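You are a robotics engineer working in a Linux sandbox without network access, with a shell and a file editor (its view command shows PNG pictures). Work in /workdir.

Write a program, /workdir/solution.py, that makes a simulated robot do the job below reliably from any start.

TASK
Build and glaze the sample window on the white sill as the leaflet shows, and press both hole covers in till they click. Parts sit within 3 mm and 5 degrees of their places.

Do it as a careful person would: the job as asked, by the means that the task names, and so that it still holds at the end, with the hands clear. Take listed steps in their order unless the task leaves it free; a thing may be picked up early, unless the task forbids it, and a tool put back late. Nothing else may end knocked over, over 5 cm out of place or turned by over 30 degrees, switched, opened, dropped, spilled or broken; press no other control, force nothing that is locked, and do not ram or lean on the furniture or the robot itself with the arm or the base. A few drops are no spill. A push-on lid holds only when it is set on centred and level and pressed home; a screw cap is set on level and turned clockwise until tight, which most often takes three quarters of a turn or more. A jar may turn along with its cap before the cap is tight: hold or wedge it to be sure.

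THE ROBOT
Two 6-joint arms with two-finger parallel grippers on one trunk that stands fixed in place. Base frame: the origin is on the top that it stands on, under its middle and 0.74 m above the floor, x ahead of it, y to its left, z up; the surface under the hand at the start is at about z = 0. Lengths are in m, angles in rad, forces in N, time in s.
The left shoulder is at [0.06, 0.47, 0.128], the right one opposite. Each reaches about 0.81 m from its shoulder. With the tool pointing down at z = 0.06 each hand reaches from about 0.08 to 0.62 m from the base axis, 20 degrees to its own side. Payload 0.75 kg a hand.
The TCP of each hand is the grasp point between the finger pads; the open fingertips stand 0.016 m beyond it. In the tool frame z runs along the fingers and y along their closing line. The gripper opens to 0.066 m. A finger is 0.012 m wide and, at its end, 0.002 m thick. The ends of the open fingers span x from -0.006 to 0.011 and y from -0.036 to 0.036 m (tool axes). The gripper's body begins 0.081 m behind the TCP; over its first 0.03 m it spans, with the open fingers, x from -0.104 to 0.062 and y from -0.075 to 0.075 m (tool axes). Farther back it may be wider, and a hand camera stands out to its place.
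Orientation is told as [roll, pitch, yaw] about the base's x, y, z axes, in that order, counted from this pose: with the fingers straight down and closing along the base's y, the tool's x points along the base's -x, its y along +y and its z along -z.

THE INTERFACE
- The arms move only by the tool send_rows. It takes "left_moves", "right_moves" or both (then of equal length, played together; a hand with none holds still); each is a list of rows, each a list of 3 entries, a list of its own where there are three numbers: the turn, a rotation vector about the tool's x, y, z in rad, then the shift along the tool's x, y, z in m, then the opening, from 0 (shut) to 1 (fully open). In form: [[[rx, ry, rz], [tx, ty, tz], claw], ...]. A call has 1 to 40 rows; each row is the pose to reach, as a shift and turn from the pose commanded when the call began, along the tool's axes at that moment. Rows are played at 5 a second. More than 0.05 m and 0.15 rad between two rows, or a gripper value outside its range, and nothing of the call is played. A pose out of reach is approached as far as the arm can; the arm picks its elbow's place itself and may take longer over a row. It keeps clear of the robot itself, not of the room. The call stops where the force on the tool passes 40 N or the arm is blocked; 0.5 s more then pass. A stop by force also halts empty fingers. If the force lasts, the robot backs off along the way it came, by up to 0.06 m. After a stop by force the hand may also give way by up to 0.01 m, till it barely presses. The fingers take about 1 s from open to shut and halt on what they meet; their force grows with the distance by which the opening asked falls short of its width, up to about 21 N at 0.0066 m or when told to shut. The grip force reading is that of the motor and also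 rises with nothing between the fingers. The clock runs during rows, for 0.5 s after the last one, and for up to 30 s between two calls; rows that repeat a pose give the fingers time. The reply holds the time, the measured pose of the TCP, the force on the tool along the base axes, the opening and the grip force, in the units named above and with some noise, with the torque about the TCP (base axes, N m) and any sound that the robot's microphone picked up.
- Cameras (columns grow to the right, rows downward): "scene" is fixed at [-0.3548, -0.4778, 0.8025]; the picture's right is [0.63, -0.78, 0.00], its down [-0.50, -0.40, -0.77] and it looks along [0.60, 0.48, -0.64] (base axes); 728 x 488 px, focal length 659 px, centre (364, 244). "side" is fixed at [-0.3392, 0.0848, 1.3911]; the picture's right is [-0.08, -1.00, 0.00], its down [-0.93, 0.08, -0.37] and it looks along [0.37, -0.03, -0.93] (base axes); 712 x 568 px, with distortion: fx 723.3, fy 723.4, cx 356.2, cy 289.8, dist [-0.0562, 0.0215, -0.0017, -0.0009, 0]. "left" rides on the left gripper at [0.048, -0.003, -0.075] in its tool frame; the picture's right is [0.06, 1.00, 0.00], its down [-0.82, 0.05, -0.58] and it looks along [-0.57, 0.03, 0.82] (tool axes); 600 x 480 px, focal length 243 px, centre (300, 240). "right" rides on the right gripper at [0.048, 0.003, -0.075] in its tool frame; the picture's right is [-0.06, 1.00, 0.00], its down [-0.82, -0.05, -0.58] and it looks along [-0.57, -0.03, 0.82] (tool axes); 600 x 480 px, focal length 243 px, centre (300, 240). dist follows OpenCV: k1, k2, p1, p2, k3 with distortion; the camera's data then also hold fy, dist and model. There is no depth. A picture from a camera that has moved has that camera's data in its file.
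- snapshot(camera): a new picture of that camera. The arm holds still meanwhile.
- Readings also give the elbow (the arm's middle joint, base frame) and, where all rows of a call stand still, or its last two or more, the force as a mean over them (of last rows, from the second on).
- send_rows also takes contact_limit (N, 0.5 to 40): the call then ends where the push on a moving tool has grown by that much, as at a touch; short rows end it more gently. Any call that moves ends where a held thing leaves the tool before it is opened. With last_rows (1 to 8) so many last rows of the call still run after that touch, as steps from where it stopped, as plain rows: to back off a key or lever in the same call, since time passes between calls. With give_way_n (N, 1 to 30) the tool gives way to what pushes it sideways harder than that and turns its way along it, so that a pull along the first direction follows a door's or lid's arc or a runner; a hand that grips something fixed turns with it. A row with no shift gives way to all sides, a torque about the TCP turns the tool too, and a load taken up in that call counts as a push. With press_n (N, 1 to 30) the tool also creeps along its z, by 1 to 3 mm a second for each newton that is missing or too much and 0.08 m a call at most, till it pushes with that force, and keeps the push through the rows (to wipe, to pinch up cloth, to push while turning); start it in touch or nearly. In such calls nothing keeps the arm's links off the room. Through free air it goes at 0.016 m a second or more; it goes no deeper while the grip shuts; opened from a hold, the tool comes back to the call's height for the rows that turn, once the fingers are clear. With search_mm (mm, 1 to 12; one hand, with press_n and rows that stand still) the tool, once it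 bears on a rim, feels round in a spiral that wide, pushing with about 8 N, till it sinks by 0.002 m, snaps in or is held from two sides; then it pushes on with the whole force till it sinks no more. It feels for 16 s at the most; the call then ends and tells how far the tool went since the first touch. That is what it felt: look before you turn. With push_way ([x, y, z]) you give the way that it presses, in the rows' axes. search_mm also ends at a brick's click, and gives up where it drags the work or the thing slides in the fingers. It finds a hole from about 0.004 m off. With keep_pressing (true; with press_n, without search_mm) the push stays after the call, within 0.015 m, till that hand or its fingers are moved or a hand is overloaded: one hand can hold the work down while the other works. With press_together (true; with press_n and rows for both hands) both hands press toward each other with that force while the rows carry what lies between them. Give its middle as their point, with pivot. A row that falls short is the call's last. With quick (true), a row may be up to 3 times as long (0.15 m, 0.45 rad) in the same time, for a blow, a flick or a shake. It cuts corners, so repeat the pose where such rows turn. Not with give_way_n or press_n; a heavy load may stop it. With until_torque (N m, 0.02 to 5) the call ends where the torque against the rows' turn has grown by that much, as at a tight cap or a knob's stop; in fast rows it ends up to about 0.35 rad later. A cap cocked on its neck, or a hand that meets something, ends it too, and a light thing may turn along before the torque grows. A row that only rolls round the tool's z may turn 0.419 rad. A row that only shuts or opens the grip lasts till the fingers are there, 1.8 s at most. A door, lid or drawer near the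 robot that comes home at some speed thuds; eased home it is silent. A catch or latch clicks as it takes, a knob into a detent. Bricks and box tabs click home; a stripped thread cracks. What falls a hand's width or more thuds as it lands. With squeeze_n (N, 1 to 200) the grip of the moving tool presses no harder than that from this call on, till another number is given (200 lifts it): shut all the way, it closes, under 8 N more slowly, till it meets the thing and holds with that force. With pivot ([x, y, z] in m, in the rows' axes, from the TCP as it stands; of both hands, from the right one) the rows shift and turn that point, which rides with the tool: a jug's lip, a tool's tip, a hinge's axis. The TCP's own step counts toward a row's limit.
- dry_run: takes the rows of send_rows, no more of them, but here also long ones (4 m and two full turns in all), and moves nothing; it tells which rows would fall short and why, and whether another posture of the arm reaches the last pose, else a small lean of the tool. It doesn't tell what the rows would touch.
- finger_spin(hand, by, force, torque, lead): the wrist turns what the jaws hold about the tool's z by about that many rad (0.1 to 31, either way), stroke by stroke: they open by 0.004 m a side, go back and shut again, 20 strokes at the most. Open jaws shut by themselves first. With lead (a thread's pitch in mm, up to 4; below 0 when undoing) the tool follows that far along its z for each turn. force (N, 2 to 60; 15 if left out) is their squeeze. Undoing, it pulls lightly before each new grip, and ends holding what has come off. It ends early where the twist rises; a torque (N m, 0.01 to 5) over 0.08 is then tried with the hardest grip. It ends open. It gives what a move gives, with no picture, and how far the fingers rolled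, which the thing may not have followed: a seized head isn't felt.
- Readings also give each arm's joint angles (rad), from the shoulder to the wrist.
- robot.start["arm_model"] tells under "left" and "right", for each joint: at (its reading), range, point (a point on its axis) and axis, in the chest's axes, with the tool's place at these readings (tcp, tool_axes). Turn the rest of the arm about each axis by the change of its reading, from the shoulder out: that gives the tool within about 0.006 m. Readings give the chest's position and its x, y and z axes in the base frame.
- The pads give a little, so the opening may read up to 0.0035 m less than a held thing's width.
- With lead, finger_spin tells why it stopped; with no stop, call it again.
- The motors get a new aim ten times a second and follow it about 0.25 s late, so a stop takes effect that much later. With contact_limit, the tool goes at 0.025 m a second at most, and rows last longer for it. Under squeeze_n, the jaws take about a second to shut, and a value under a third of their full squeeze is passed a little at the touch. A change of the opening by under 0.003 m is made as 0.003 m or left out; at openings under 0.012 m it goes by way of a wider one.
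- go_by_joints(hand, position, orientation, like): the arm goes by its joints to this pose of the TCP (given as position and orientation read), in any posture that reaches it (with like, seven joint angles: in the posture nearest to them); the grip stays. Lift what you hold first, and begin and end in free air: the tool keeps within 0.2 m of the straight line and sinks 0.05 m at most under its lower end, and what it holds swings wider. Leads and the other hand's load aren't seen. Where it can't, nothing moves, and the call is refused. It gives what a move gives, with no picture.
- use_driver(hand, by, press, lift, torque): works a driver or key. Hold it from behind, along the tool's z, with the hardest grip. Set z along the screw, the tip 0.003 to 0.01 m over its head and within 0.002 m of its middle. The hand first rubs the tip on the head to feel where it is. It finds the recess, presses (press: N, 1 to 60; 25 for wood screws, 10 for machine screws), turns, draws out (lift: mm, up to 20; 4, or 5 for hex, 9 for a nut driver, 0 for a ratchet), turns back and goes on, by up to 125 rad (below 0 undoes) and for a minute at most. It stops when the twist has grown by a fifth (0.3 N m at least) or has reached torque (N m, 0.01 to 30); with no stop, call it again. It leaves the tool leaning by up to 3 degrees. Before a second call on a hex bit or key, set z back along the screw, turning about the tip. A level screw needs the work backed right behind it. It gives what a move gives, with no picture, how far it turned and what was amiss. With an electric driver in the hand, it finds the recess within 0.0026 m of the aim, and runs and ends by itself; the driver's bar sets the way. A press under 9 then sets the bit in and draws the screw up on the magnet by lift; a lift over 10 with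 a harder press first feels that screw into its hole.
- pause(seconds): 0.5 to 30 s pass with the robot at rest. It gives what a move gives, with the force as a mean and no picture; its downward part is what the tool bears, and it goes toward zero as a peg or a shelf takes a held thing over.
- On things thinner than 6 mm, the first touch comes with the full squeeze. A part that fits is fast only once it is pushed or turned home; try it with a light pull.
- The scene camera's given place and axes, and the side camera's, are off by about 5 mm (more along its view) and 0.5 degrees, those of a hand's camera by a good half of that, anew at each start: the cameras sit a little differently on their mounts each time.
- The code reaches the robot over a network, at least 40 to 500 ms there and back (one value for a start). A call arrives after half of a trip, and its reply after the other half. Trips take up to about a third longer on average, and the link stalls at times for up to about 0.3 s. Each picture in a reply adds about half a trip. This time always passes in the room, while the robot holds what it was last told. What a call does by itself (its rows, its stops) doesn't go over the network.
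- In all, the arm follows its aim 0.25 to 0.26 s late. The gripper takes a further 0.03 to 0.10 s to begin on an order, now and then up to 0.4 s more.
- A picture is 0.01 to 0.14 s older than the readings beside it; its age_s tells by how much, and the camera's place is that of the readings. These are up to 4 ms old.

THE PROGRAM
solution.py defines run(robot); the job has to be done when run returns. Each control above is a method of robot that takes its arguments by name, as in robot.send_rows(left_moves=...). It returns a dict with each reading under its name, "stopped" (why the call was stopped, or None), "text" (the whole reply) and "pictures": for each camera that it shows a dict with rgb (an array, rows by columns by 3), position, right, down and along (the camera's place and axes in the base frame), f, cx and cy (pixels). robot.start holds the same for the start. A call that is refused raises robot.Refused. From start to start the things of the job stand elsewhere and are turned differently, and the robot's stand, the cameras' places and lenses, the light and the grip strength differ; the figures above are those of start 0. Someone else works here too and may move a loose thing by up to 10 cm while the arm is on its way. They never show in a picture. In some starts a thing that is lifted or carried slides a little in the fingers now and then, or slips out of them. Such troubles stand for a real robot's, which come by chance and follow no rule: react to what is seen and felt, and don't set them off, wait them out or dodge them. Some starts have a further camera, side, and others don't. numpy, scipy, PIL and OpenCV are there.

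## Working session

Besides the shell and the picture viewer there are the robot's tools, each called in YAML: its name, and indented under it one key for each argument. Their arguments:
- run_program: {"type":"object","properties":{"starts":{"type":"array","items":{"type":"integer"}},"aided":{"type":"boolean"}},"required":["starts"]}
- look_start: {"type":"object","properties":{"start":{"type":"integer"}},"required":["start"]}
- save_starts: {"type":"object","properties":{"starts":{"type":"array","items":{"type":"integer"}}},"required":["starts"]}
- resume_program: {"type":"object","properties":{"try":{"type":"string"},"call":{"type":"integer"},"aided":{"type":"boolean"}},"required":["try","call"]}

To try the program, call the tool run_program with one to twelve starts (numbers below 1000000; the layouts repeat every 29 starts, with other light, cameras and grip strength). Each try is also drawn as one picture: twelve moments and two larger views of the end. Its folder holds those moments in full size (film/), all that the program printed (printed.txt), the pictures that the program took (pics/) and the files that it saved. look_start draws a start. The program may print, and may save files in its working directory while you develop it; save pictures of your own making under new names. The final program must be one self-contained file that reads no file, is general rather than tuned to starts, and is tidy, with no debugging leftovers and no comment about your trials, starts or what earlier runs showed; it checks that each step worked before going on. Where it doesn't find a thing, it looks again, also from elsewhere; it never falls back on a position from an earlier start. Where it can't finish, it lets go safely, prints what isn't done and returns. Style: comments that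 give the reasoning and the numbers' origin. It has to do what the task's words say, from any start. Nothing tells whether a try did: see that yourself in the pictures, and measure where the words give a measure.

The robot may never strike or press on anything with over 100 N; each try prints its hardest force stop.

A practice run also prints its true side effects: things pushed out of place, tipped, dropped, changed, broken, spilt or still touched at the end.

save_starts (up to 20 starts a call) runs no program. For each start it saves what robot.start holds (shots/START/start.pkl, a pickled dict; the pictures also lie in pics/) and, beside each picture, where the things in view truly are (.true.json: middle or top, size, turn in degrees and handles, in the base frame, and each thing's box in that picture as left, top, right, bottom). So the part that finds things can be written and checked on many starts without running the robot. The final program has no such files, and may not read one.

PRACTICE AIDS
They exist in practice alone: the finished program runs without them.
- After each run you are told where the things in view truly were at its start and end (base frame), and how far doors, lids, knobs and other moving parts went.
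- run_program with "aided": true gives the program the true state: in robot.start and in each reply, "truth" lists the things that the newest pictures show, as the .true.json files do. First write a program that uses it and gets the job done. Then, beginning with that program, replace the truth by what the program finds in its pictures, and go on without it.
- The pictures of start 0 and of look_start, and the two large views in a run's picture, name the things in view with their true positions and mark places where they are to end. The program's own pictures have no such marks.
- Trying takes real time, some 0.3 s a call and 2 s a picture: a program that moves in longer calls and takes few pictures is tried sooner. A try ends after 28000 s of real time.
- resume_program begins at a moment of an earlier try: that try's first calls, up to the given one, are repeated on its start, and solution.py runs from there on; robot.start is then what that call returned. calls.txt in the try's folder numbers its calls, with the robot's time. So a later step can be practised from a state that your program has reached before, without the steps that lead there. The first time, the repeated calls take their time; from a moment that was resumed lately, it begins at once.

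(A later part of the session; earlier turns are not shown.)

View /workdir/v/a.png

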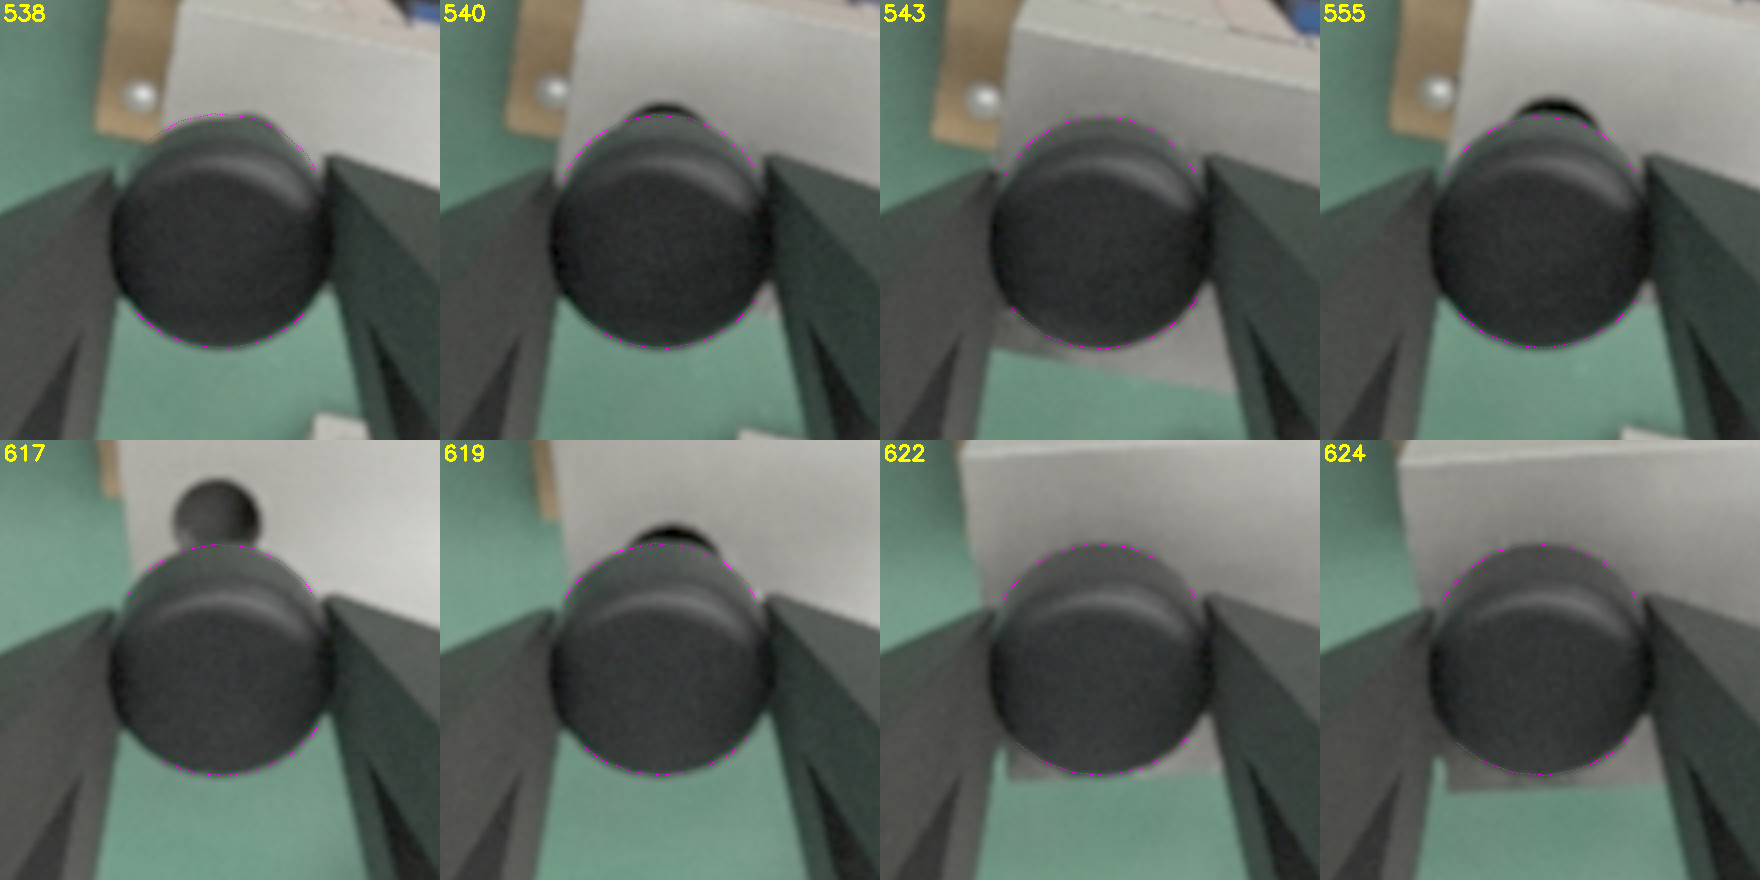

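```bash
cd /workdir && ls && cmp solution.py old/solution_055.py && echo same && wc -l solution.py full.py && cat dev.py | head -80
```

```text
__pycache__
a1.py
a2.py
a3.py
b1.py
b1b.py
b2.py
b3.py
b4.py
b5.py
base.py
bund.py
c1.py
cal0.py
cb.py
cb2.py
cf.py
cf2.py
cs.py
cv.py
d1.py
d2.py
d3.py
d4.py
d5.py
dev.py
drops.json
drops3.json
e1.py
e2.py
e3.py
e4.py
e5.py
e6.py
e7.py
ed.py
ef.py
ex0.py
f1.py
fp1.py
fp2.py
fp3.py
fp4.py
fp5.py
fp6.py
from.json
fs1.py
fs2.py
fs3.py
full.py
g1.py
g2.py
g3.py
g4.py
g5.py
g6.py
g7.py
g8.py
geo.py
h0.py
h1.py
h2.py
h3.py
h4.py
h5.py
k0.py
k1.py
l3.py
l4.py
l5.py
l6.py
lag.py
lag2.py
lg.py
m1.py
m2.py
mk1.py
mk2.py
mk3.py
mk4.py
mk5.py
mk6.py
mk7.py
mk8.py
mon.py
msill.py
old
p1.py
pics
q1.py
q2.py
q3.py
q4.py
r1.py
r2.py
rp.py
runs
shots
show.sh
sillfit.pkl
sillfit2.pkl
sim.py
sm.sh
solution.py
sp.sh
spy.py
src
st.py
st2.py
st3.py
start0
sv.py
sv2.py
t1.py
t2.py
t3.py
t4.py
t5.py
tr.py
u1.py
u2.py
u3.py
u4.py
v
w1.py
w2.py
w3.py
w4.py
x1.py
x2.py
x3.py
x4.py
x5.py
x6.py
x7.py
x8.py
x9.py
y1.py
y2.py
y3.py
z1.json
z1.py
z2.json
z2.py
same
  2619 solution.py
  2640 full.py
  5259 total
import glob, os, pickle, signal, time, sys, numpy as np, cv2
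np.set_printoptions(precision=2,suppress=True,linewidth=200)
def source(upto='99'):
    return ''.join(open(f).read() for f in sorted(glob.glob('/workdir/src/*.py')) if os.path.basename(f)[:2]<=upto)
def load(g,upto='99'):
    for f in sorted(glob.glob('/workdir/src/*.py')):
        if os.path.basename(f)[:2]<=upto: exec(compile(open(f).read(),f,'exec'),g)
class Refused(Exception): pass
class Still:
    Refused=Refused
    def __init__(s,start): s.start=start
def draw(g,view,camera,shape,pose,im=None,sc=1,col=(255,0,255),blockers=()):
    if im is None: im=cv2.resize(view.rgb[...,::-1],None,fx=sc,fy=sc,interpolation=cv2.INTER_CUBIC)
    _,uv,_=g['edge_samples'](view,camera,shape,pose,blockers,spacing=2.5/sc); q=((uv+.5)*sc-.5).round().astype(int); im[q[:,1],q[:,0]]=col
    return im
def build(upto='99'):
    open('/workdir/full.py','w').write(source(upto))
def pack(r):
    r=dict(r)
    if r.get('pictures'): r['pictures']={k:{**c,'rgb':cv2.imencode('.png',np.asarray(c['rgb']),[cv2.IMWRITE_PNG_COMPRESSION,1])[1]} for k,c in r['pictures'].items()}
    return r
def unpack(r):
    r=dict(r)
    if r.get('pictures'): r['pictures']={k:{**c,'rgb':cv2.imdecode(c['rgb'],1)} for k,c in r['pictures'].items()}
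    return r
def alarm(*a): raise End('dev alarm')
class Logged:
    def __init__(s,robot,n=0,limit=400,seconds=900):
        s.limit=limit; s.seconds=seconds; s.t0=time.time(); signal.signal(signal.SIGALRM,alarm); signal.alarm(int(seconds+900)); s.r=robot; s.start=robot.start; s.Refused=robot.Refused; s.f=open('log.pkl','wb'); s.n=n; s.put('start',{},robot.start); s.truth=robot.start.get('truth')
    def put(s,name,k,r): pickle.dump((name,k,pack(r)),s.f); s.f.flush()
    def __getattr__(s,name):
        if name.startswith('_'): raise AttributeError(name)
        def f(**k):
            s.n+=1
            if s.n>s.limit or time.time()-s.t0>s.seconds: raise End('dev limit: %d calls, %.0f s'%(s.n,time.time()-s.t0))
            try: r=getattr(s.r,name)(**k)
            except s.Refused as e: s.put(name,k,{'refused':str(e)}); raise
            s.put(name,k,r)
            if name=='snapshot': s.truth=r.get('truth')
            return r
        return f
def rundir(run): return glob.glob('/workdir/runs/%03d_*'%run)[0] if isinstance(run,int) else run
def readlog(run):
    out=[]; f=open(rundir(run)+'/log.pkl','rb')
    while True:
        try: out.append(pickle.load(f))
        except EOFError: return out
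class End(BaseException): pass
class Replay:
    Refused=Refused
    def __init__(s,run,n=0,stop=None):
        s.L=readlog(run); s.start=unpack(s.L[0][2]); s.n=n; s.stop=stop; s.truth=s.start.get('truth')
    def __getattr__(s,name):
        if name.startswith('_'): raise AttributeError(name)
        def f(**k):
            s.n+=1
            if s.n>=len(s.L) or s.n==s.stop: raise End('end of log at %d'%s.n)
            nm,kk,r=s.L[s.n]
            if nm!=name or set(k)!=set(kk): raise End('diverged at %d: %s %s for %s %s'%(s.n,name,list(k),nm,list(kk)))
            if 'refused' in r: raise Refused(r['refused'])
            if name=='snapshot': s.truth=r.get('truth')
            return unpack(r)
        return f
def save(obj,path,mod):
    class P(pickle.Pickler):
        def persistent_id(s,o):
            if isinstance(o,(Logged,Replay,Still)): return 'robot'
            if isinstance(o,mod.Shape): return 'shape:'+o.name
        def reducer_override(s,o):
            if isinstance(o,mod.View): [vars(o).pop(k,0) for k in('classes','tone','_classes')]
            return NotImplemented
    with open(path,'wb') as f: P(f).dump(obj)
def restore(path,robot,mod):
    shapes={v.name:v for v in vars(mod).values() if isinstance(v,mod.Shape)}
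    class U(pickle.Unpickler):
        def persistent_load(s,p): return robot if p=='robot' else shapes[p[6:]]
    return U(open(path,'rb')).load()
def stub(module):
    build(); open('/workdir/solution.py','w').write("import sys\nsys.path.insert(0,'/workdir')\nfrom %s import run\n"%module)
NAMES={'frame spigot':'SPIGOT','white window stile':'STILE','white window mullion':'MULLION','blue setting block':'BLOCK','green tinted pane':'GREEN_PANE','blue tinted pane':'BLUE_PANE','white head rail':'RAIL','black hole cover':'COVER'}
```

```bash
cd /workdir && diff old/solution_055.py full.py | head -200; ls src
```

```text
2559,2560c2559,2583
<     def step(self, place):
<         """One carry toward filling this place."""
---
>     def own_parts(self, shape):
>         """Like parts are shared out from left to right, as their places are."""
>         return sorted((part for part in self.survey.parts if part.shape is shape and not part.fixed),
>                       key=lambda part: (part is not self.latest, -part.middle()[1]))
> 
>     def rescue(self):
>         """A cover that stands between the sill and the leaflet may be walled in by the finished
>         window. This is the carry that takes it into the open beforehand; None if none is needed."""
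>         room, now = self.room, self.room.things
>         to_come = [Thing(place.shape, self.survey.jig.pose @ place.pose) for place in self.places if not place.thing]
>         for cover, place in zip(self.own_parts(COVER), self.places[-2:]):
>             planner = self.planner(cover, place)
>             room.things = [thing for thing in now if thing.fixed] + to_come + [cover]
>             # 6 mm is what a hand may stray from its path.
>             later = Stop(room, cover, GRASPS[COVER], cover.pose @ symmetries(COVER), 0.015, margin=6 * MM)
>             walled_in = not np.isfinite(later.usable(5)).any()
>             room.things = now + to_come
>             carry = walled_in and planner.by_the_table(RESTS[COVER][0])
>             room.things = now
>             if carry:
>                 return carry
>         return None
> 
>     def step(self, place, foresee):
>         """One carry toward filling this place or, with foresee, toward keeping the covers in reach."""
2565,2567c2588
<         # Like parts are shared out from left to right, as their places are.
<         own = sorted((part for part in self.survey.parts if part.shape is place.shape and not part.fixed),
<                      key=lambda part: (part is not self.latest, -part.middle()[1]))
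---
>         own = self.own_parts(place.shape)
2569c2590
<         carry = Righting(room, own[0]).choose() if leaning else self.plan(place, own)
---
>         carry = Righting(room, own[0]).choose() if leaning else (foresee and self.rescue()) or self.plan(place, own)
2588c2609
<         for _ in range(12):
---
>         for attempt in range(12):
2592c2613
<                 self.step(place)
---
>                 self.step(place, foresee=place.shape is STILE and attempt < 3)      # the first tall parts
10_geom.py
20_shapes.py
30_vision.py
40_arm.py
50_room.py
60_calib.py
65_find.py
70_survey.py
80_plan.py
85_places.py
90_hands.py
95_job.py
```

```bash
cd /workdir && grep -n "def " src/90_hands.py src/95_job.py && grep -n "def see_window" -A48 src/*.py
```

```text
src/90_hands.py:7:def offset(pose, goal):
src/90_hands.py:12:def between_pads(in_hand, grasp):
src/90_hands.py:18:def leaning(end, along, height, tilt):
src/90_hands.py:29:    def __init__(self, hands, arm, seat, place):
src/90_hands.py:42:    def tool(self, pose):
src/90_hands.py:46:    def miss(self):
src/90_hands.py:49:    def look(self, guided=False):
src/90_hands.py:53:    def is_in(self, height, guided=False):
src/90_hands.py:61:    def hook(self):
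src/90_hands.py:65:        def ease(poses):
src/90_hands.py:73:    def attempt(self, aside):
src/90_hands.py:77:        def move(pose, **options):
src/90_hands.py:109:    def draw_back(self):
src/90_hands.py:116:    def __init__(self, room, jig, places):
src/90_hands.py:119:    def move(self, arm, goal, **options):
src/90_hands.py:124:    def see_loose(self, view, thing, slack):
src/90_hands.py:136:    def was_mistaken(self, view, thing):
src/90_hands.py:164:    def see_window(self, view, near):
src/90_hands.py:174:    def sights(self, arm, near, watched):
src/90_hands.py:183:    def opaque(self, *but):
src/90_hands.py:186:    def see_held(self, arm, near=None, watched=False, headroom=1.0, guided=False):
src/90_hands.py:198:        def fits(slides, swings):
src/90_hands.py:203:        def change(fit):
src/90_hands.py:208:        def merit(fit):
src/90_hands.py:229:    def take(self, carry):
src/90_hands.py:256:    def close_on(self, carry):
src/90_hands.py:270:    def shove(self, thing):
src/90_hands.py:288:    def let_go(self, arm, spare):
src/90_hands.py:295:    def set_down(self, arm, pose):
src/90_hands.py:315:    def stand_up(self, arm):
src/90_hands.py:330:    def seat(self, arm, seat, place):
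src/90_hands.py:343:    def check_seated(self, arm, thing, seat, place, watched):
src/90_hands.py:364:    def press(self, arm, place, heard):
src/90_hands.py:390:    def fit_cover(self, arm, seat, place):
src/90_hands.py:404:    def recover(self, arm):
src/95_job.py:8:    def __init__(self, robot):
src/95_job.py:15:    def planner(self, part, place):
src/95_job.py:18:    def plan(self, place, own):
src/95_job.py:40:    def own_parts(self, shape):
src/95_job.py:45:    def rescue(self):
src/95_job.py:63:    def step(self, place, foresee):
src/95_job.py:89:    def fill(self, place):
src/95_job.py:100:    def finish(self):
src/95_job.py:108:    def run(self):
src/95_job.py:120:def run(robot):
src/90_hands.py:164:    def see_window(self, view, near):
src/90_hands.py-165-        """The correction that brings this picture's arm into line with the sill, near that point."""
src/90_hands.py-166-        room = self.room
src/90_hands.py-167-        built = joined([(JIG, np.eye(4))] + [(p.shape, p.pose) for p in self.places if p.thing])
src/90_hands.py-168-        blockers = [(a.holding.shape, a.pose() @ a.holding.in_hand) for a in room.arms if a.holding]
src/90_hands.py-169-        blockers += self.opaque(*[thing for thing in room.things if thing.fixed])
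src/90_hands.py-170-        fit = fit_edges(built, self.jig.pose, [(view, view.pose)], shift(*near),
src/90_hands.py-171-                        [3 * MM, 3 * MM, 2 * MM, 0.01, 0.01, 0.01], (8, 6, 4, 3, 2), blockers)
src/90_hands.py-172-        return self.jig.pose @ inverse(fit.pose) if fit.merit > 0.4 else np.eye(4)
src/90_hands.py-173-
src/90_hands.py-174-    def sights(self, arm, near, watched):
src/90_hands.py-175-        """New pictures with their cameras' poses, brought into line with the sill near that point.
src/90_hands.py-176-        A watching hand sees what the working one can't: how far a long part, which that one's
src/90_hands.py-177-        camera sees end on, sticks out each way."""
src/90_hands.py-178-        views = [arm.look()] + [self.room.other(arm).look() for _ in range(watched)]
src/90_hands.py-179-        for view in views:
src/90_hands.py-180-            view.blockers = [self.room.hand(self.room.other(view.arm))]
src/90_hands.py-181-        return [(view, view.pose if near is None else self.see_window(view, near) @ view.pose) for view in views]
src/90_hands.py-182-
src/90_hands.py-183-    def opaque(self, *but):
src/90_hands.py-184-        return [(shape, pose) for shape, pose in self.room.blockers(*but) if shape not in PANES]
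src/90_hands.py-185-
src/90_hands.py-186-    def see_held(self, arm, near=None, watched=False, headroom=1.0, guided=False):
src/90_hands.py-187-        """Correct the pose of a part in the hand, where it may have slid down by up to headroom,
src/90_hands.py-188-        been pushed up or, unless it is guided, swung between the pads. Tells the correction for
src/90_hands.py-189-        the arm near that point of the window."""
src/90_hands.py-190-        thing, sights = arm.holding, self.sights(arm, near, watched)
src/90_hands.py-191-        tool, blockers = sights[0][1] @ inverse(arm.mount), self.opaque(thing)
src/90_hands.py-192-        pads = tool @ shift(*PAD)
src/90_hands.py-193-        pads = pads @ turn(1, np.arctan2(-pads[2, 0], -pads[2, 2]))     # z as nearly down as the pads allow
src/90_hands.py-194-        square = inverse(pads) @ tool @ between_pads(thing.in_hand, thing.grasp)
src/90_hands.py-195-        # One camera's depth is 2 mm unsure, and must not pass for a slide to the side.
src/90_hands.py-196-        sigma = np.array([(2 if watched else 0.7) * MM, 0.5 * MM, 2 * MM, 0.007, 0.04, 0.01])
src/90_hands.py-197-
src/90_hands.py-198-        def fits(slides, swings):
src/90_hands.py-199-            for slide, swing in itertools.product(slides, swings):
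src/90_hands.py-200-                start = pads @ shift(z=slide * MM) @ turn(1, swing * DEG) @ square
src/90_hands.py-201-                yield fit_edges(thing.shape, start, sights, pads, sigma, (10, 7, 5, 3, 2), blockers)
src/90_hands.py-202-
src/90_hands.py-203-        def change(fit):
src/90_hands.py-204-            """In units of what the edges can't tell from no change: 1.5 mm and 2 degrees."""
src/90_hands.py-205-            moved = to_twist(inverse(pads) @ fit.pose @ inverse(square))
src/90_hands.py-206-            return max(norm(moved[:3]) / (1.5 * MM), abs(moved[4]) / (2 * DEG)), moved[2]
src/90_hands.py-207-
src/90_hands.py-208-        def merit(fit):
src/90_hands.py-209-            """A slide is rare, so it has to fit clearly better; and the pads must still be on the part."""
src/90_hands.py-210-            size, down = change(fit)
src/90_hands.py-211-            if down > headroom or box_distance(apply(inverse(fit.pose), pads[None, :3, 3]), thing.shape.bulk) > 9 * MM:
src/90_hands.py-212-                return 0
```

```bash
cd /workdir && sed -n 1,112p src/90_hands.py && sed -n 212,230p src/90_hands.py && sed -n 328,420p src/90_hands.py
```

```text
# ---------------------------------------------------------------------------
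# Taking, carrying and seating parts
# ---------------------------------------------------------------------------

def offset(pose, goal):
    """By how much pose misses goal: the shift of its origin and the turn, in the base's axes."""
    return np.r_[pose[:3, 3] - goal[:3, 3], to_twist(pose @ inverse(goal))[3:]]


def between_pads(in_hand, grasp):
    """The part's pose in the tool once the pads have centred it and turned it square to them."""
    twist = to_twist(shift(*-PAD) @ in_hand @ grasp @ shift(*PAD)) * [1, 0, 1, 0, 1, 0]
    return shift(*PAD) @ from_twist(twist) @ shift(*-PAD) @ inverse(grasp)


def leaning(end, along, height, tilt):
    """A pane's pose over its seat, with the lower corner at that end (1 or -1) moved along
    toward its groove and up by height, and the other corner raised by tilt."""
    corner = shift(end * PANE_HALF * MM)
    return corner @ shift(end * along, 0, height) @ turn(1, end * tilt) @ inverse(corner)


class Insertion:
    """Lowers a held part into its place, looking again at each stage: the arm's errors change
    with its posture, and the part may slide in the fingers at any time."""

    def __init__(self, hands, arm, seat, place):
        self.hands, self.arm, self.seat, self.place = hands, arm, seat, place
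        self.thing, self.entry = arm.holding, place.entry
        self.rim = apply(seat, [0, 0, self.entry])
        self.aim = seat     # the seat as this arm has to aim for it
        # If the arm reaches that high, even a part that has slid all the way arrives over the rim.
        heights = self.entry + np.array([arm.longest_slide() + 0.008, 0.03, 0.02, 0.013])
        self.hover = max(heights[in_range(arm.solve(self.tool(shift(z=heights))))], default=heights[-1])
        hands.room.travel(arm, arm.solve(self.tool(shift(z=self.hover))))
        poses = [shift(z=self.hover / 2), np.eye(4)] + (self.hook()[:1] if self.thing.shape in PANES else [])
        self.watched = place.watched and hands.room.watch(arm, self.rim, seat, self.tool(np.array(poses)))
        self.look()

    def tool(self, pose):
        """The tool's pose that has the part at this pose over its seat."""
        return self.aim @ pose @ inverse(self.thing.in_hand)

    def miss(self):
        return offset(self.arm.pose() @ self.thing.in_hand, self.aim)

    def look(self, guided=False):
        headroom = max(self.miss()[2], 0) + 3 * MM
        self.aim = inverse(self.hands.see_held(self.arm, self.rim, self.watched, headroom, guided)) @ self.seat

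    def is_in(self, height, guided=False):
        """Whether no corner is further than height from where it belongs: a part that has
        caught on a rim swings between the pads, and its other side sinks on."""
        self.look(guided)
        corners, miss = self.thing.shape.corners, self.miss()
        proud = apply(self.arm.pose() @ self.thing.in_hand, corners) - apply(self.aim, corners)
        return proud[:, 2].max() < height and norm(miss[:2]) < 5 * MM and norm(miss[3:5]) < 6 * DEG

    def hook(self):
        """A pane has 1.8 mm of play along its length and no chamfer to guide it. So one corner goes
        in first, 4 mm short of its groove's bottom, and moves up to that before the other follows.
        It leans the way that keeps the joints further from their stops."""
        def ease(poses):
            joints = self.arm.solve(self.tool(np.array(poses)))
            return np.nan_to_num(np.minimum(joints - JOINT_LOW, JOINT_HIGH - joints), nan=-1).min()

        steps = ((-2.3, 5, 6), (-2.3, -8, 6), (1.5, -8, 6), (1.5, -13, 0))
        return max(([leaning(end, along * MM, self.entry + up * MM, tilt * DEG) for along, up, tilt in steps]
                    for end in (-1, 1)), key=ease)

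    def attempt(self, aside):
        """Tells whether the part went all the way down, aimed that far aside."""
        arm, room, entry = self.arm, self.hands.room, self.entry

        def move(pose, **options):
            self.hands.move(arm, shift(*aside) @ self.tool(pose), **options)

        # A part that has slid may ask the fingers into the window, or the elbow to go straight.
        intrusion = room.intrusion(self.seat @ inverse(self.thing.in_hand), arm.gap)
        elbow = arm.solve(self.tool(shift(z=entry + 0.013)))[2]
        if intrusion > 3.5 * MM or not elbow > JOINT_LOW[2] - 0.05:
            raise Trouble(f'the {self.place.name} has shifted too far in the fingers')
        move(shift(z=entry + 0.013))
        self.look()
        depth = min(entry, 0.008)       # well past the chamfers, which are 2 to 5 mm high
        if self.thing.shape in PANES:
            for n, pose in enumerate(self.hook()):
                move(pose, pace=0.004, free=n == 0)
        else:
            move(shift(z=entry + 0.003))
            stopped = arm.stir(shift(*aside) @ self.tool(shift(z=entry - depth - 0.5 * MM)), 0.8 * MM)
            if stopped:
                raise Trouble(stopped)
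        if not self.is_in(entry - 0.45 * depth):
            return False
        guided = entry > 0.02
        if guided:
            move(shift(z=0.016), pace=0.008, free=False)
            self.look(guided)
        move(shift(z=-0.002), pace=0.005, free=False)
        if self.is_in(2 * MM, guided):
            return True
        # Pushed with 10 N and this near, it is past every rim; a clear pane's height shows no better.
        move(shift(z=-0.005), pace=0.005, free=False)
        return self.is_in(min(9 * MM, 0.55 * entry), guided)

    def draw_back(self):
        rise = min(self.entry + 0.02, self.hover) - self.miss()[2]
        self.hands.move(self.arm, shift(z=rise) @ self.arm.pose())
        self.look()
                return 0
            return fit.merit - 0.1 * ramp(size, 1, 3)

        # The camera rides with the part. So if its edges show where they did, and about as
        # clearly, it hasn't moved; a wider search could only mistake the background for it.
        fit = fit_edges(thing.shape, pads @ square, sights, pads, sigma * [1, 1, 0.5, 1, 0.4, 1], (4, 3, 2), blockers)
        if fit.merit < max(0.8 * thing.clearness, 0.45) or change(fit)[0] > 1:
            fit, score = best_of(itertools.chain([fit], fits((*range(0, 41, 5), -5, -10), [0])), merit,
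                                 max(0.95 * thing.clearness, 0.75))
            if score < 0.75 * thing.clearness and not guided:
                fit, score = best_of([fit, *fits((0, 7, 14, 22, 30, -7, -15), (-6, 6, -13, 13, -22, 22))], merit)
            if score < 0.38:
                raise Trouble(f'the {thing.shape.name} does not show in the hand as it should')
        thing.clearness = (thing.clearness + fit.merit) / 2
        thing.in_hand = inverse(tool) @ fit.pose
        return sights[0][1] @ inverse(sights[0][0].pose)

    def take(self, carry):
        """Tells whether the part was taken; it isn't if it stands otherwise than the plan supposed."""
            thing.pose = upright

    def seat(self, arm, seat, place):
        thing, insertion = arm.holding, Insertion(self, arm, seat, place)
        # The pads centre the part along their closing line. Across that the picture may be off by
        # more than the chamfers take up (2 mm), so further tries aim to either side.
        along, heard = arm.pose()[:3, 1] * [1, 1, 0], self.room.link.clicks
        for across, on in ((0, 0), (0, 0), (1.5, 0), (-1.5, 0), (0, 1.3), (0, -1.3), (3, 0), (-3, 0)):
            is_in = insertion.attempt((across * np.cross(along, Z) + on * along) * MM)
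            if is_in or (thing.shape is COVER and self.room.link.clicks > heard):
                self.let_go(arm, place.spare)
                return self.check_seated(arm, thing, seat, place, insertion.watched)
            insertion.draw_back()
        raise Trouble(f'the {place.name} does not go in')

    def check_seated(self, arm, thing, seat, place, watched):
        sights = self.sights(arm, apply(seat, [0, 0, place.entry]), watched)
        frame = shift(*apply(seat, thing.shape.middle))
        searches = [(up, (8, 6, 4, 3, 2)) for up in (0, 4, 8)]
        if thing.shape in PANES:    # their edges are faint: a wide search may take the background's
            searches.insert(0, (0, (3, 2, 2)))
        fits = (fit_edges(thing.shape, shift(z=up * MM) @ seat, sights, frame,
                          [1.2 * MM, 1.2 * MM, 2 * MM, 0.01, 0.01, 0.01], reaches, self.opaque(thing))
                for up, reaches in searches)
        # It was felt to be down, so a higher pose has to fit clearly better.
        fit = best_of(fits, lambda some: some.merit - 0.08 * ramp(offset(some.pose, seat)[2], 2 * MM, 4 * MM), 0.7)[0]
        miss = offset(fit.pose, seat)
        if fit.merit < 0.4:
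            thing.lose()
            raise Trouble(f'the {place.name} does not show in its place')
        thing.pose = fit.pose
        # What is down in its seat can't be far aside, so 2 mm of that are granted to the camera.
        if miss[2] > 2.7 * MM or norm(miss[:2]) > 4.5 * MM or norm(miss[3:5]) > 4 * DEG:
            raise Trouble(f'the {place.name} does not sit right')
        thing.pose = seat

    def press(self, arm, place, heard):
        """Push a cover home with the shut fingertips, a little harder each time, till there have
        been more clicks than heard. The soft arm presses with about 2 N for each millimetre
        that it is aimed too deep. A slanting hand presses with less and drags the rail aside, so
        it is first brought as near upright as its reach allows."""
        room, top = self.room, apply(self.jig.pose @ place.pose, [0, 0, COVER_TOP * MM])
        for attempt in range(3):
            if room.link.clicks > heard:
                return
            if attempt or arm.pose()[2, 2] > -np.cos(15 * DEG):
                arm = min(room.arms, key=lambda some: norm(some.shoulder - top))
                room.park(room.other(arm))
                if not room.look_at(arm, top, 0.16 + 0.02 * attempt, but=room.things):
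                    continue
            arm.grip(0)
            aim = apply(inverse(self.see_window(arm.look(), top)), top)
            tool = shift(*(aim - apply(arm.pose(), TIPS))) @ arm.pose()
            for height in (0.018, 0.007):
                self.move(arm, shift(z=height) @ tool)
            for depth in np.arange(0.002, 0.033, 0.003):
                if arm.glide(shift(z=-depth) @ tool, pace=0.005, free=False) or room.link.clicks > heard:
                    break
            self.move(arm, shift(z=0.035) @ tool)
        if room.link.clicks == heard:
            raise Trouble('it does not click')

    def fit_cover(self, arm, seat, place):
        """Once a cover has clicked it is home, whatever goes wrong after that. It must not be
        pulled at again, since the rail would come up with it."""
        link, thing, heard = self.room.link, arm.holding, self.room.link.clicks
        try:
            self.seat(arm, seat, place)
            self.press(arm, place, heard)
        except Trouble:
            if link.clicks == heard:
                raise
            if arm.holding:
                self.let_go(arm, place.spare)
        thing.pose = seat

    def recover(self, arm):
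        """After a step went wrong: end with the hand empty."""
        thing = arm.holding
        if thing and arm.gap < 3 * MM:
            thing.pose = arm.pose() @ thing.in_hand
            thing.lose()
            arm.holding = thing.in_hand = None
        elif thing:
            pose = resting_place(self.room, arm)
            if pose is None:
                raise Hopeless(f'there is no room to set the {thing.shape.name} down')
            self.set_down(arm, pose)
```

```bash
cd /workdir && grep -n "def fit_edges" -A85 src/30_vision.py; cat mk8.py; cat y1.py; ls runs | tail -30
```

```text
235:def fit_edges(shape, pose, sights, frame, sigma, reaches=(6, 4, 3, 2), blockers=()):
236-    """Move the pose till the shape's edges lie on the pictures' edges.
237-
238-    sights are (view, camera pose). The pose is expected to be right to sigma, as a twist about
239-    frame. Each round searches reach pixels to both sides of every edge."""
240-    prior = np.diag(1 / np.asarray(sigma, float) ** 2)
241-    held, twist = inverse(frame) @ pose, np.zeros(6)
242-    for reach in reaches:
243-        matches = []
244-        for view, camera in sights:
245-            points, uv, normals = edge_samples(view, camera, shape, pose, blockers)
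246-            if len(points):
247-                steps, slope = cross_sections(view.tone, uv, normals, reach)
248-                offset, strength = best_peak(steps, np.sqrt((slope ** 2).mean(2)), reach)
249-                matches.append((view, inverse(camera), points, uv + offset[:, None] * normals, normals, strength))
250-        if not matches:
251-            return Fit(pose, np.zeros((6, 6)), [])
252-        strength = np.concatenate([m[5] for m in matches])
253-        for _ in range(4):
254-            moved = frame @ shift(*twist[:3])
255-            jacobian, misses = [], []
256-            for view, back, points, goal, normals, _ in matches:
257-                seen = apply(back @ pose, points)
258-                jacobian.append(twist_jacobian(view, back @ moved, seen, normals))
259-                misses.append(((view.project(seen) - goal) * normals).sum(1))
260-            jacobian, misses = np.vstack(jacobian), np.concatenate(misses)
261-            # Neighbouring samples err alike, so each counts as if it were good to reach / 2 pixels.
262-            weight = np.minimum(strength / 12, 1) / (1 + (4 * misses / reach) ** 2) * (2 / reach) ** 2
263-            information = jacobian.T @ (jacobian * weight[:, None])
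264-            twist = twist - np.linalg.solve(information + prior, jacobian.T @ (weight * misses) + prior @ twist)
265-            pose = frame @ from_twist(twist) @ held
266-    hits = np.minimum(strength / 8, 1) * np.exp(-0.5 * (misses / 0.7) ** 2)
267-    return Fit(pose, information, np.split(hits, np.cumsum([len(m[2]) for m in matches[:-1]], dtype=int)))
268-
269-
270-def best_fit(fits, enough=1.0):
271-    return best_of(fits, lambda fit: fit.merit, enough)[0]
272-
273-
274-def fit_mount(view, mount):
275-    """The camera's true place on the hand, from where the dark, open fingers show."""
276-    edges = []
277-    for side in (-1, 1):
278-        near, far, inner, outer = finger_corners(view.gap, side)
279-        # Each edge runs so that its normal points away from the finger.
280-        edges += [pair[::side] for pair in ((near, far), (far, inner), (outer, near))]
281-    points = np.vstack([np.linspace(a, b, int(norm(b - a) / MM) + 2)[1:-1] for a, b in edges])
282-    ways = np.vstack([np.tile(b - a, (int(norm(b - a) / MM), 1)) for a, b in edges])
283-    tone = view.tone.mean(2)
284-    # For the wide search the brightness is capped, which leaves the fingers' outline as the
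285-    # only strong edge.
286-    capped = np.minimum(tone, np.median(tone[~view.free]) + 55)
287-    prior = np.diag(1 / np.array([2.5 * MM] * 3 + [0.004] * 3) ** 2)    # the stated mounting errors
288-    twist = np.zeros(6)
289-    for reach in (20, 14, 10, 6, 4, 3, 2, 2):
290-        back = from_twist(twist) @ inverse(mount)
291-        uv = view.project(apply(back, points))
292-        step = view.project(apply(back, points + 1e-3 * ways)) - uv
293-        normals = np.stack([-step[:, 1], step[:, 0]], 1) / norm(step)[:, None]
294-        sections = cross_sections(capped if reach > 3 else tone, uv, normals, reach)
295-        offset, strength = best_peak(*sections, 10 * reach)
296-        strength = strength * ((uv > 3) & (uv < view.size - 4)).all(1)
297-        goal = uv + offset[:, None] * normals
298-        for _ in range(3):
299-            seen = apply(from_twist(twist) @ inverse(mount), points)
300-            misses = ((view.project(seen) - goal) * normals).sum(1)
301-            jacobian = twist_jacobian(view, np.eye(4), seen, normals)
302-            weight = np.minimum(strength / 12, 1) / (1 + (4 * misses / reach) ** 2) * (2 / reach) ** 2
303-            information = jacobian.T @ (jacobian * weight[:, None])
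304-            twist = twist - np.linalg.solve(information + prior, jacobian.T @ (weight * misses) + prior @ twist)
305-    hits = (strength > 6) & (np.abs(misses) < 0.7)
306-    return Fit(mount @ inverse(from_twist(twist)), information / 10 + prior, [hits])
import sys,json,glob,dev,numpy as np,cv2
import rp
from full import *
import full
S=np.array([1e3]*3+[1/DEG]*3); np.set_printoptions(precision=1,suppress=True,linewidth=200)
def pic(n):
    f=glob.glob('/workdir/runs/055_start2098/pics/%03d_*.png'%n)[0]; d=json.load(open(f[:-4]+'.json')); d['rgb']=cv2.imread(f)[...,::-1].copy(); return d
run='056_start2098'; robot,job=rp.go(run,max(s for s in rp.states(run) if s<=483)); arm=job.room.arms[1]; H=job.hands
cover=job.own_parts(COVER)[0]; place=job.places[-1]; seat=job.survey.jig.pose@place.pose
class A(Arm):
    gap=0.02; q=None
    def read_joints(s): return np.zeros(6) if s.q is None else s.q
    def look(s):
        v=View(pic(s.n),s); s.q=v.joints; s.v=v; return v
arm.__class__=A; tiles=[]
def draw(n,pose):
    v=arm.v; im=dev.draw(vars(full),v,v.pose,COVER,pose,sc=4); im=im[150*4:260*4,245*4:355*4]; im=np.ascontiguousarray((255*(im/255.)**.6).astype(np.uint8)); cv2.putText(im,str(n),(3,20),0,.7,(0,255,255),2); tiles.append(im)
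def go(grab,ns,where,show):
    arm.holding=None; cover.in_hand=None; cover.pose=shift(*where); A.gap=.035; arm.n=grab; v=arm.look(); H.see_loose(v,cover,6*MM)
    tool=arm.pose(); print('grasp tilt %.1f'%(np.arccos(-tool[2,2])/DEG),'pad in cover',apply(inverse(cover.pose)@tool,PAD)*1e3)
    y=tool[:3,1]; cover.pose=shift(*cover.pose[:3,3])@turn(2,np.arctan2(y[1],y[0]))
    G=GRASPS[COVER]; k=min(range(len(G.tools)),key=lambda k:norm(to_twist(inverse(cover.pose@G.tools[k])@tool)*[30,30,30,1,1,1]))
    arm.holding=cover; cover.grasp=G.tools[k]; cover.in_hand=between_pads(inverse(tool)@cover.pose,cover.grasp); first=cover.in_hand; A.gap=.02
    for n in ns:
        arm.n=n; arm.look()
        try: r=H.see_held(arm,apply(seat,[0,0,place.entry]),False,1.0)
        except Trouble as e: print(n,e); continue
        p=r@arm.pose()@cover.in_hand
        print(n,'tool tilt %.1f'%(np.arccos(-arm.pose()[2,2])/DEG),'clear %.2f'%cover.clearness,'slid',(to_twist(shift(*-PAD)@cover.in_hand@inverse(first)@shift(*PAD))*S)[[0,2,4]],'at',(p-seat)[:3,3]*1e3,'cover tilt %.1f'%(np.arccos(p[2,2])/DEG),'corr',(apply(r,seat[:3,3])-seat[:3,3])*1e3)
        if n in show: draw(n,arm.pose()@cover.in_hand)
go(533,[538,540,543,545,547,551,553,555,558,560,562,565],(.217,-.473,0),(538,540,543,555))
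arm.n=611; v=arm.look(); p=apply(arm.pose(),PAD)
go(611,[617,619,622,624],(p[0],p[1],0),(617,619,622,624))
cv2.imwrite('v/a.png',np.vstack([np.hstack(tiles[:4]),np.hstack(tiles[4:8])]))
import spy,dev,full,sys,os,json
FROM=json.load(open('/workdir/from.json'))
def run(robot):
    if FROM:
        robot=dev.Logged(robot,n=int(FROM[-7:-4]),limit=2500,seconds=2400); job=dev.restore(FROM,robot,full); full.Survey.run=lambda s:None
    else:
        robot=dev.Logged(robot,limit=1500,seconds=2400); job=full.Job(robot)
    spy.install(robot,job)
    try: job.run()
    finally: sys.stdout.flush()
052_start2083
052_start2084
052_start2085
052_start2086
052_start2087
052_start2088
052_start2089
052_start2090
052_start2091
052_start2092
053_start2082
053_start2087
054_start146
054_start2082
054_start2087
055_start2093
055_start2094
055_start2096
055_start2097
055_start2098
055_start2099
055_start2100
055_start2101
055_start2102
055_start2103
055_start2104
055_start2111
056_start160
056_start2098
056_start2103
```

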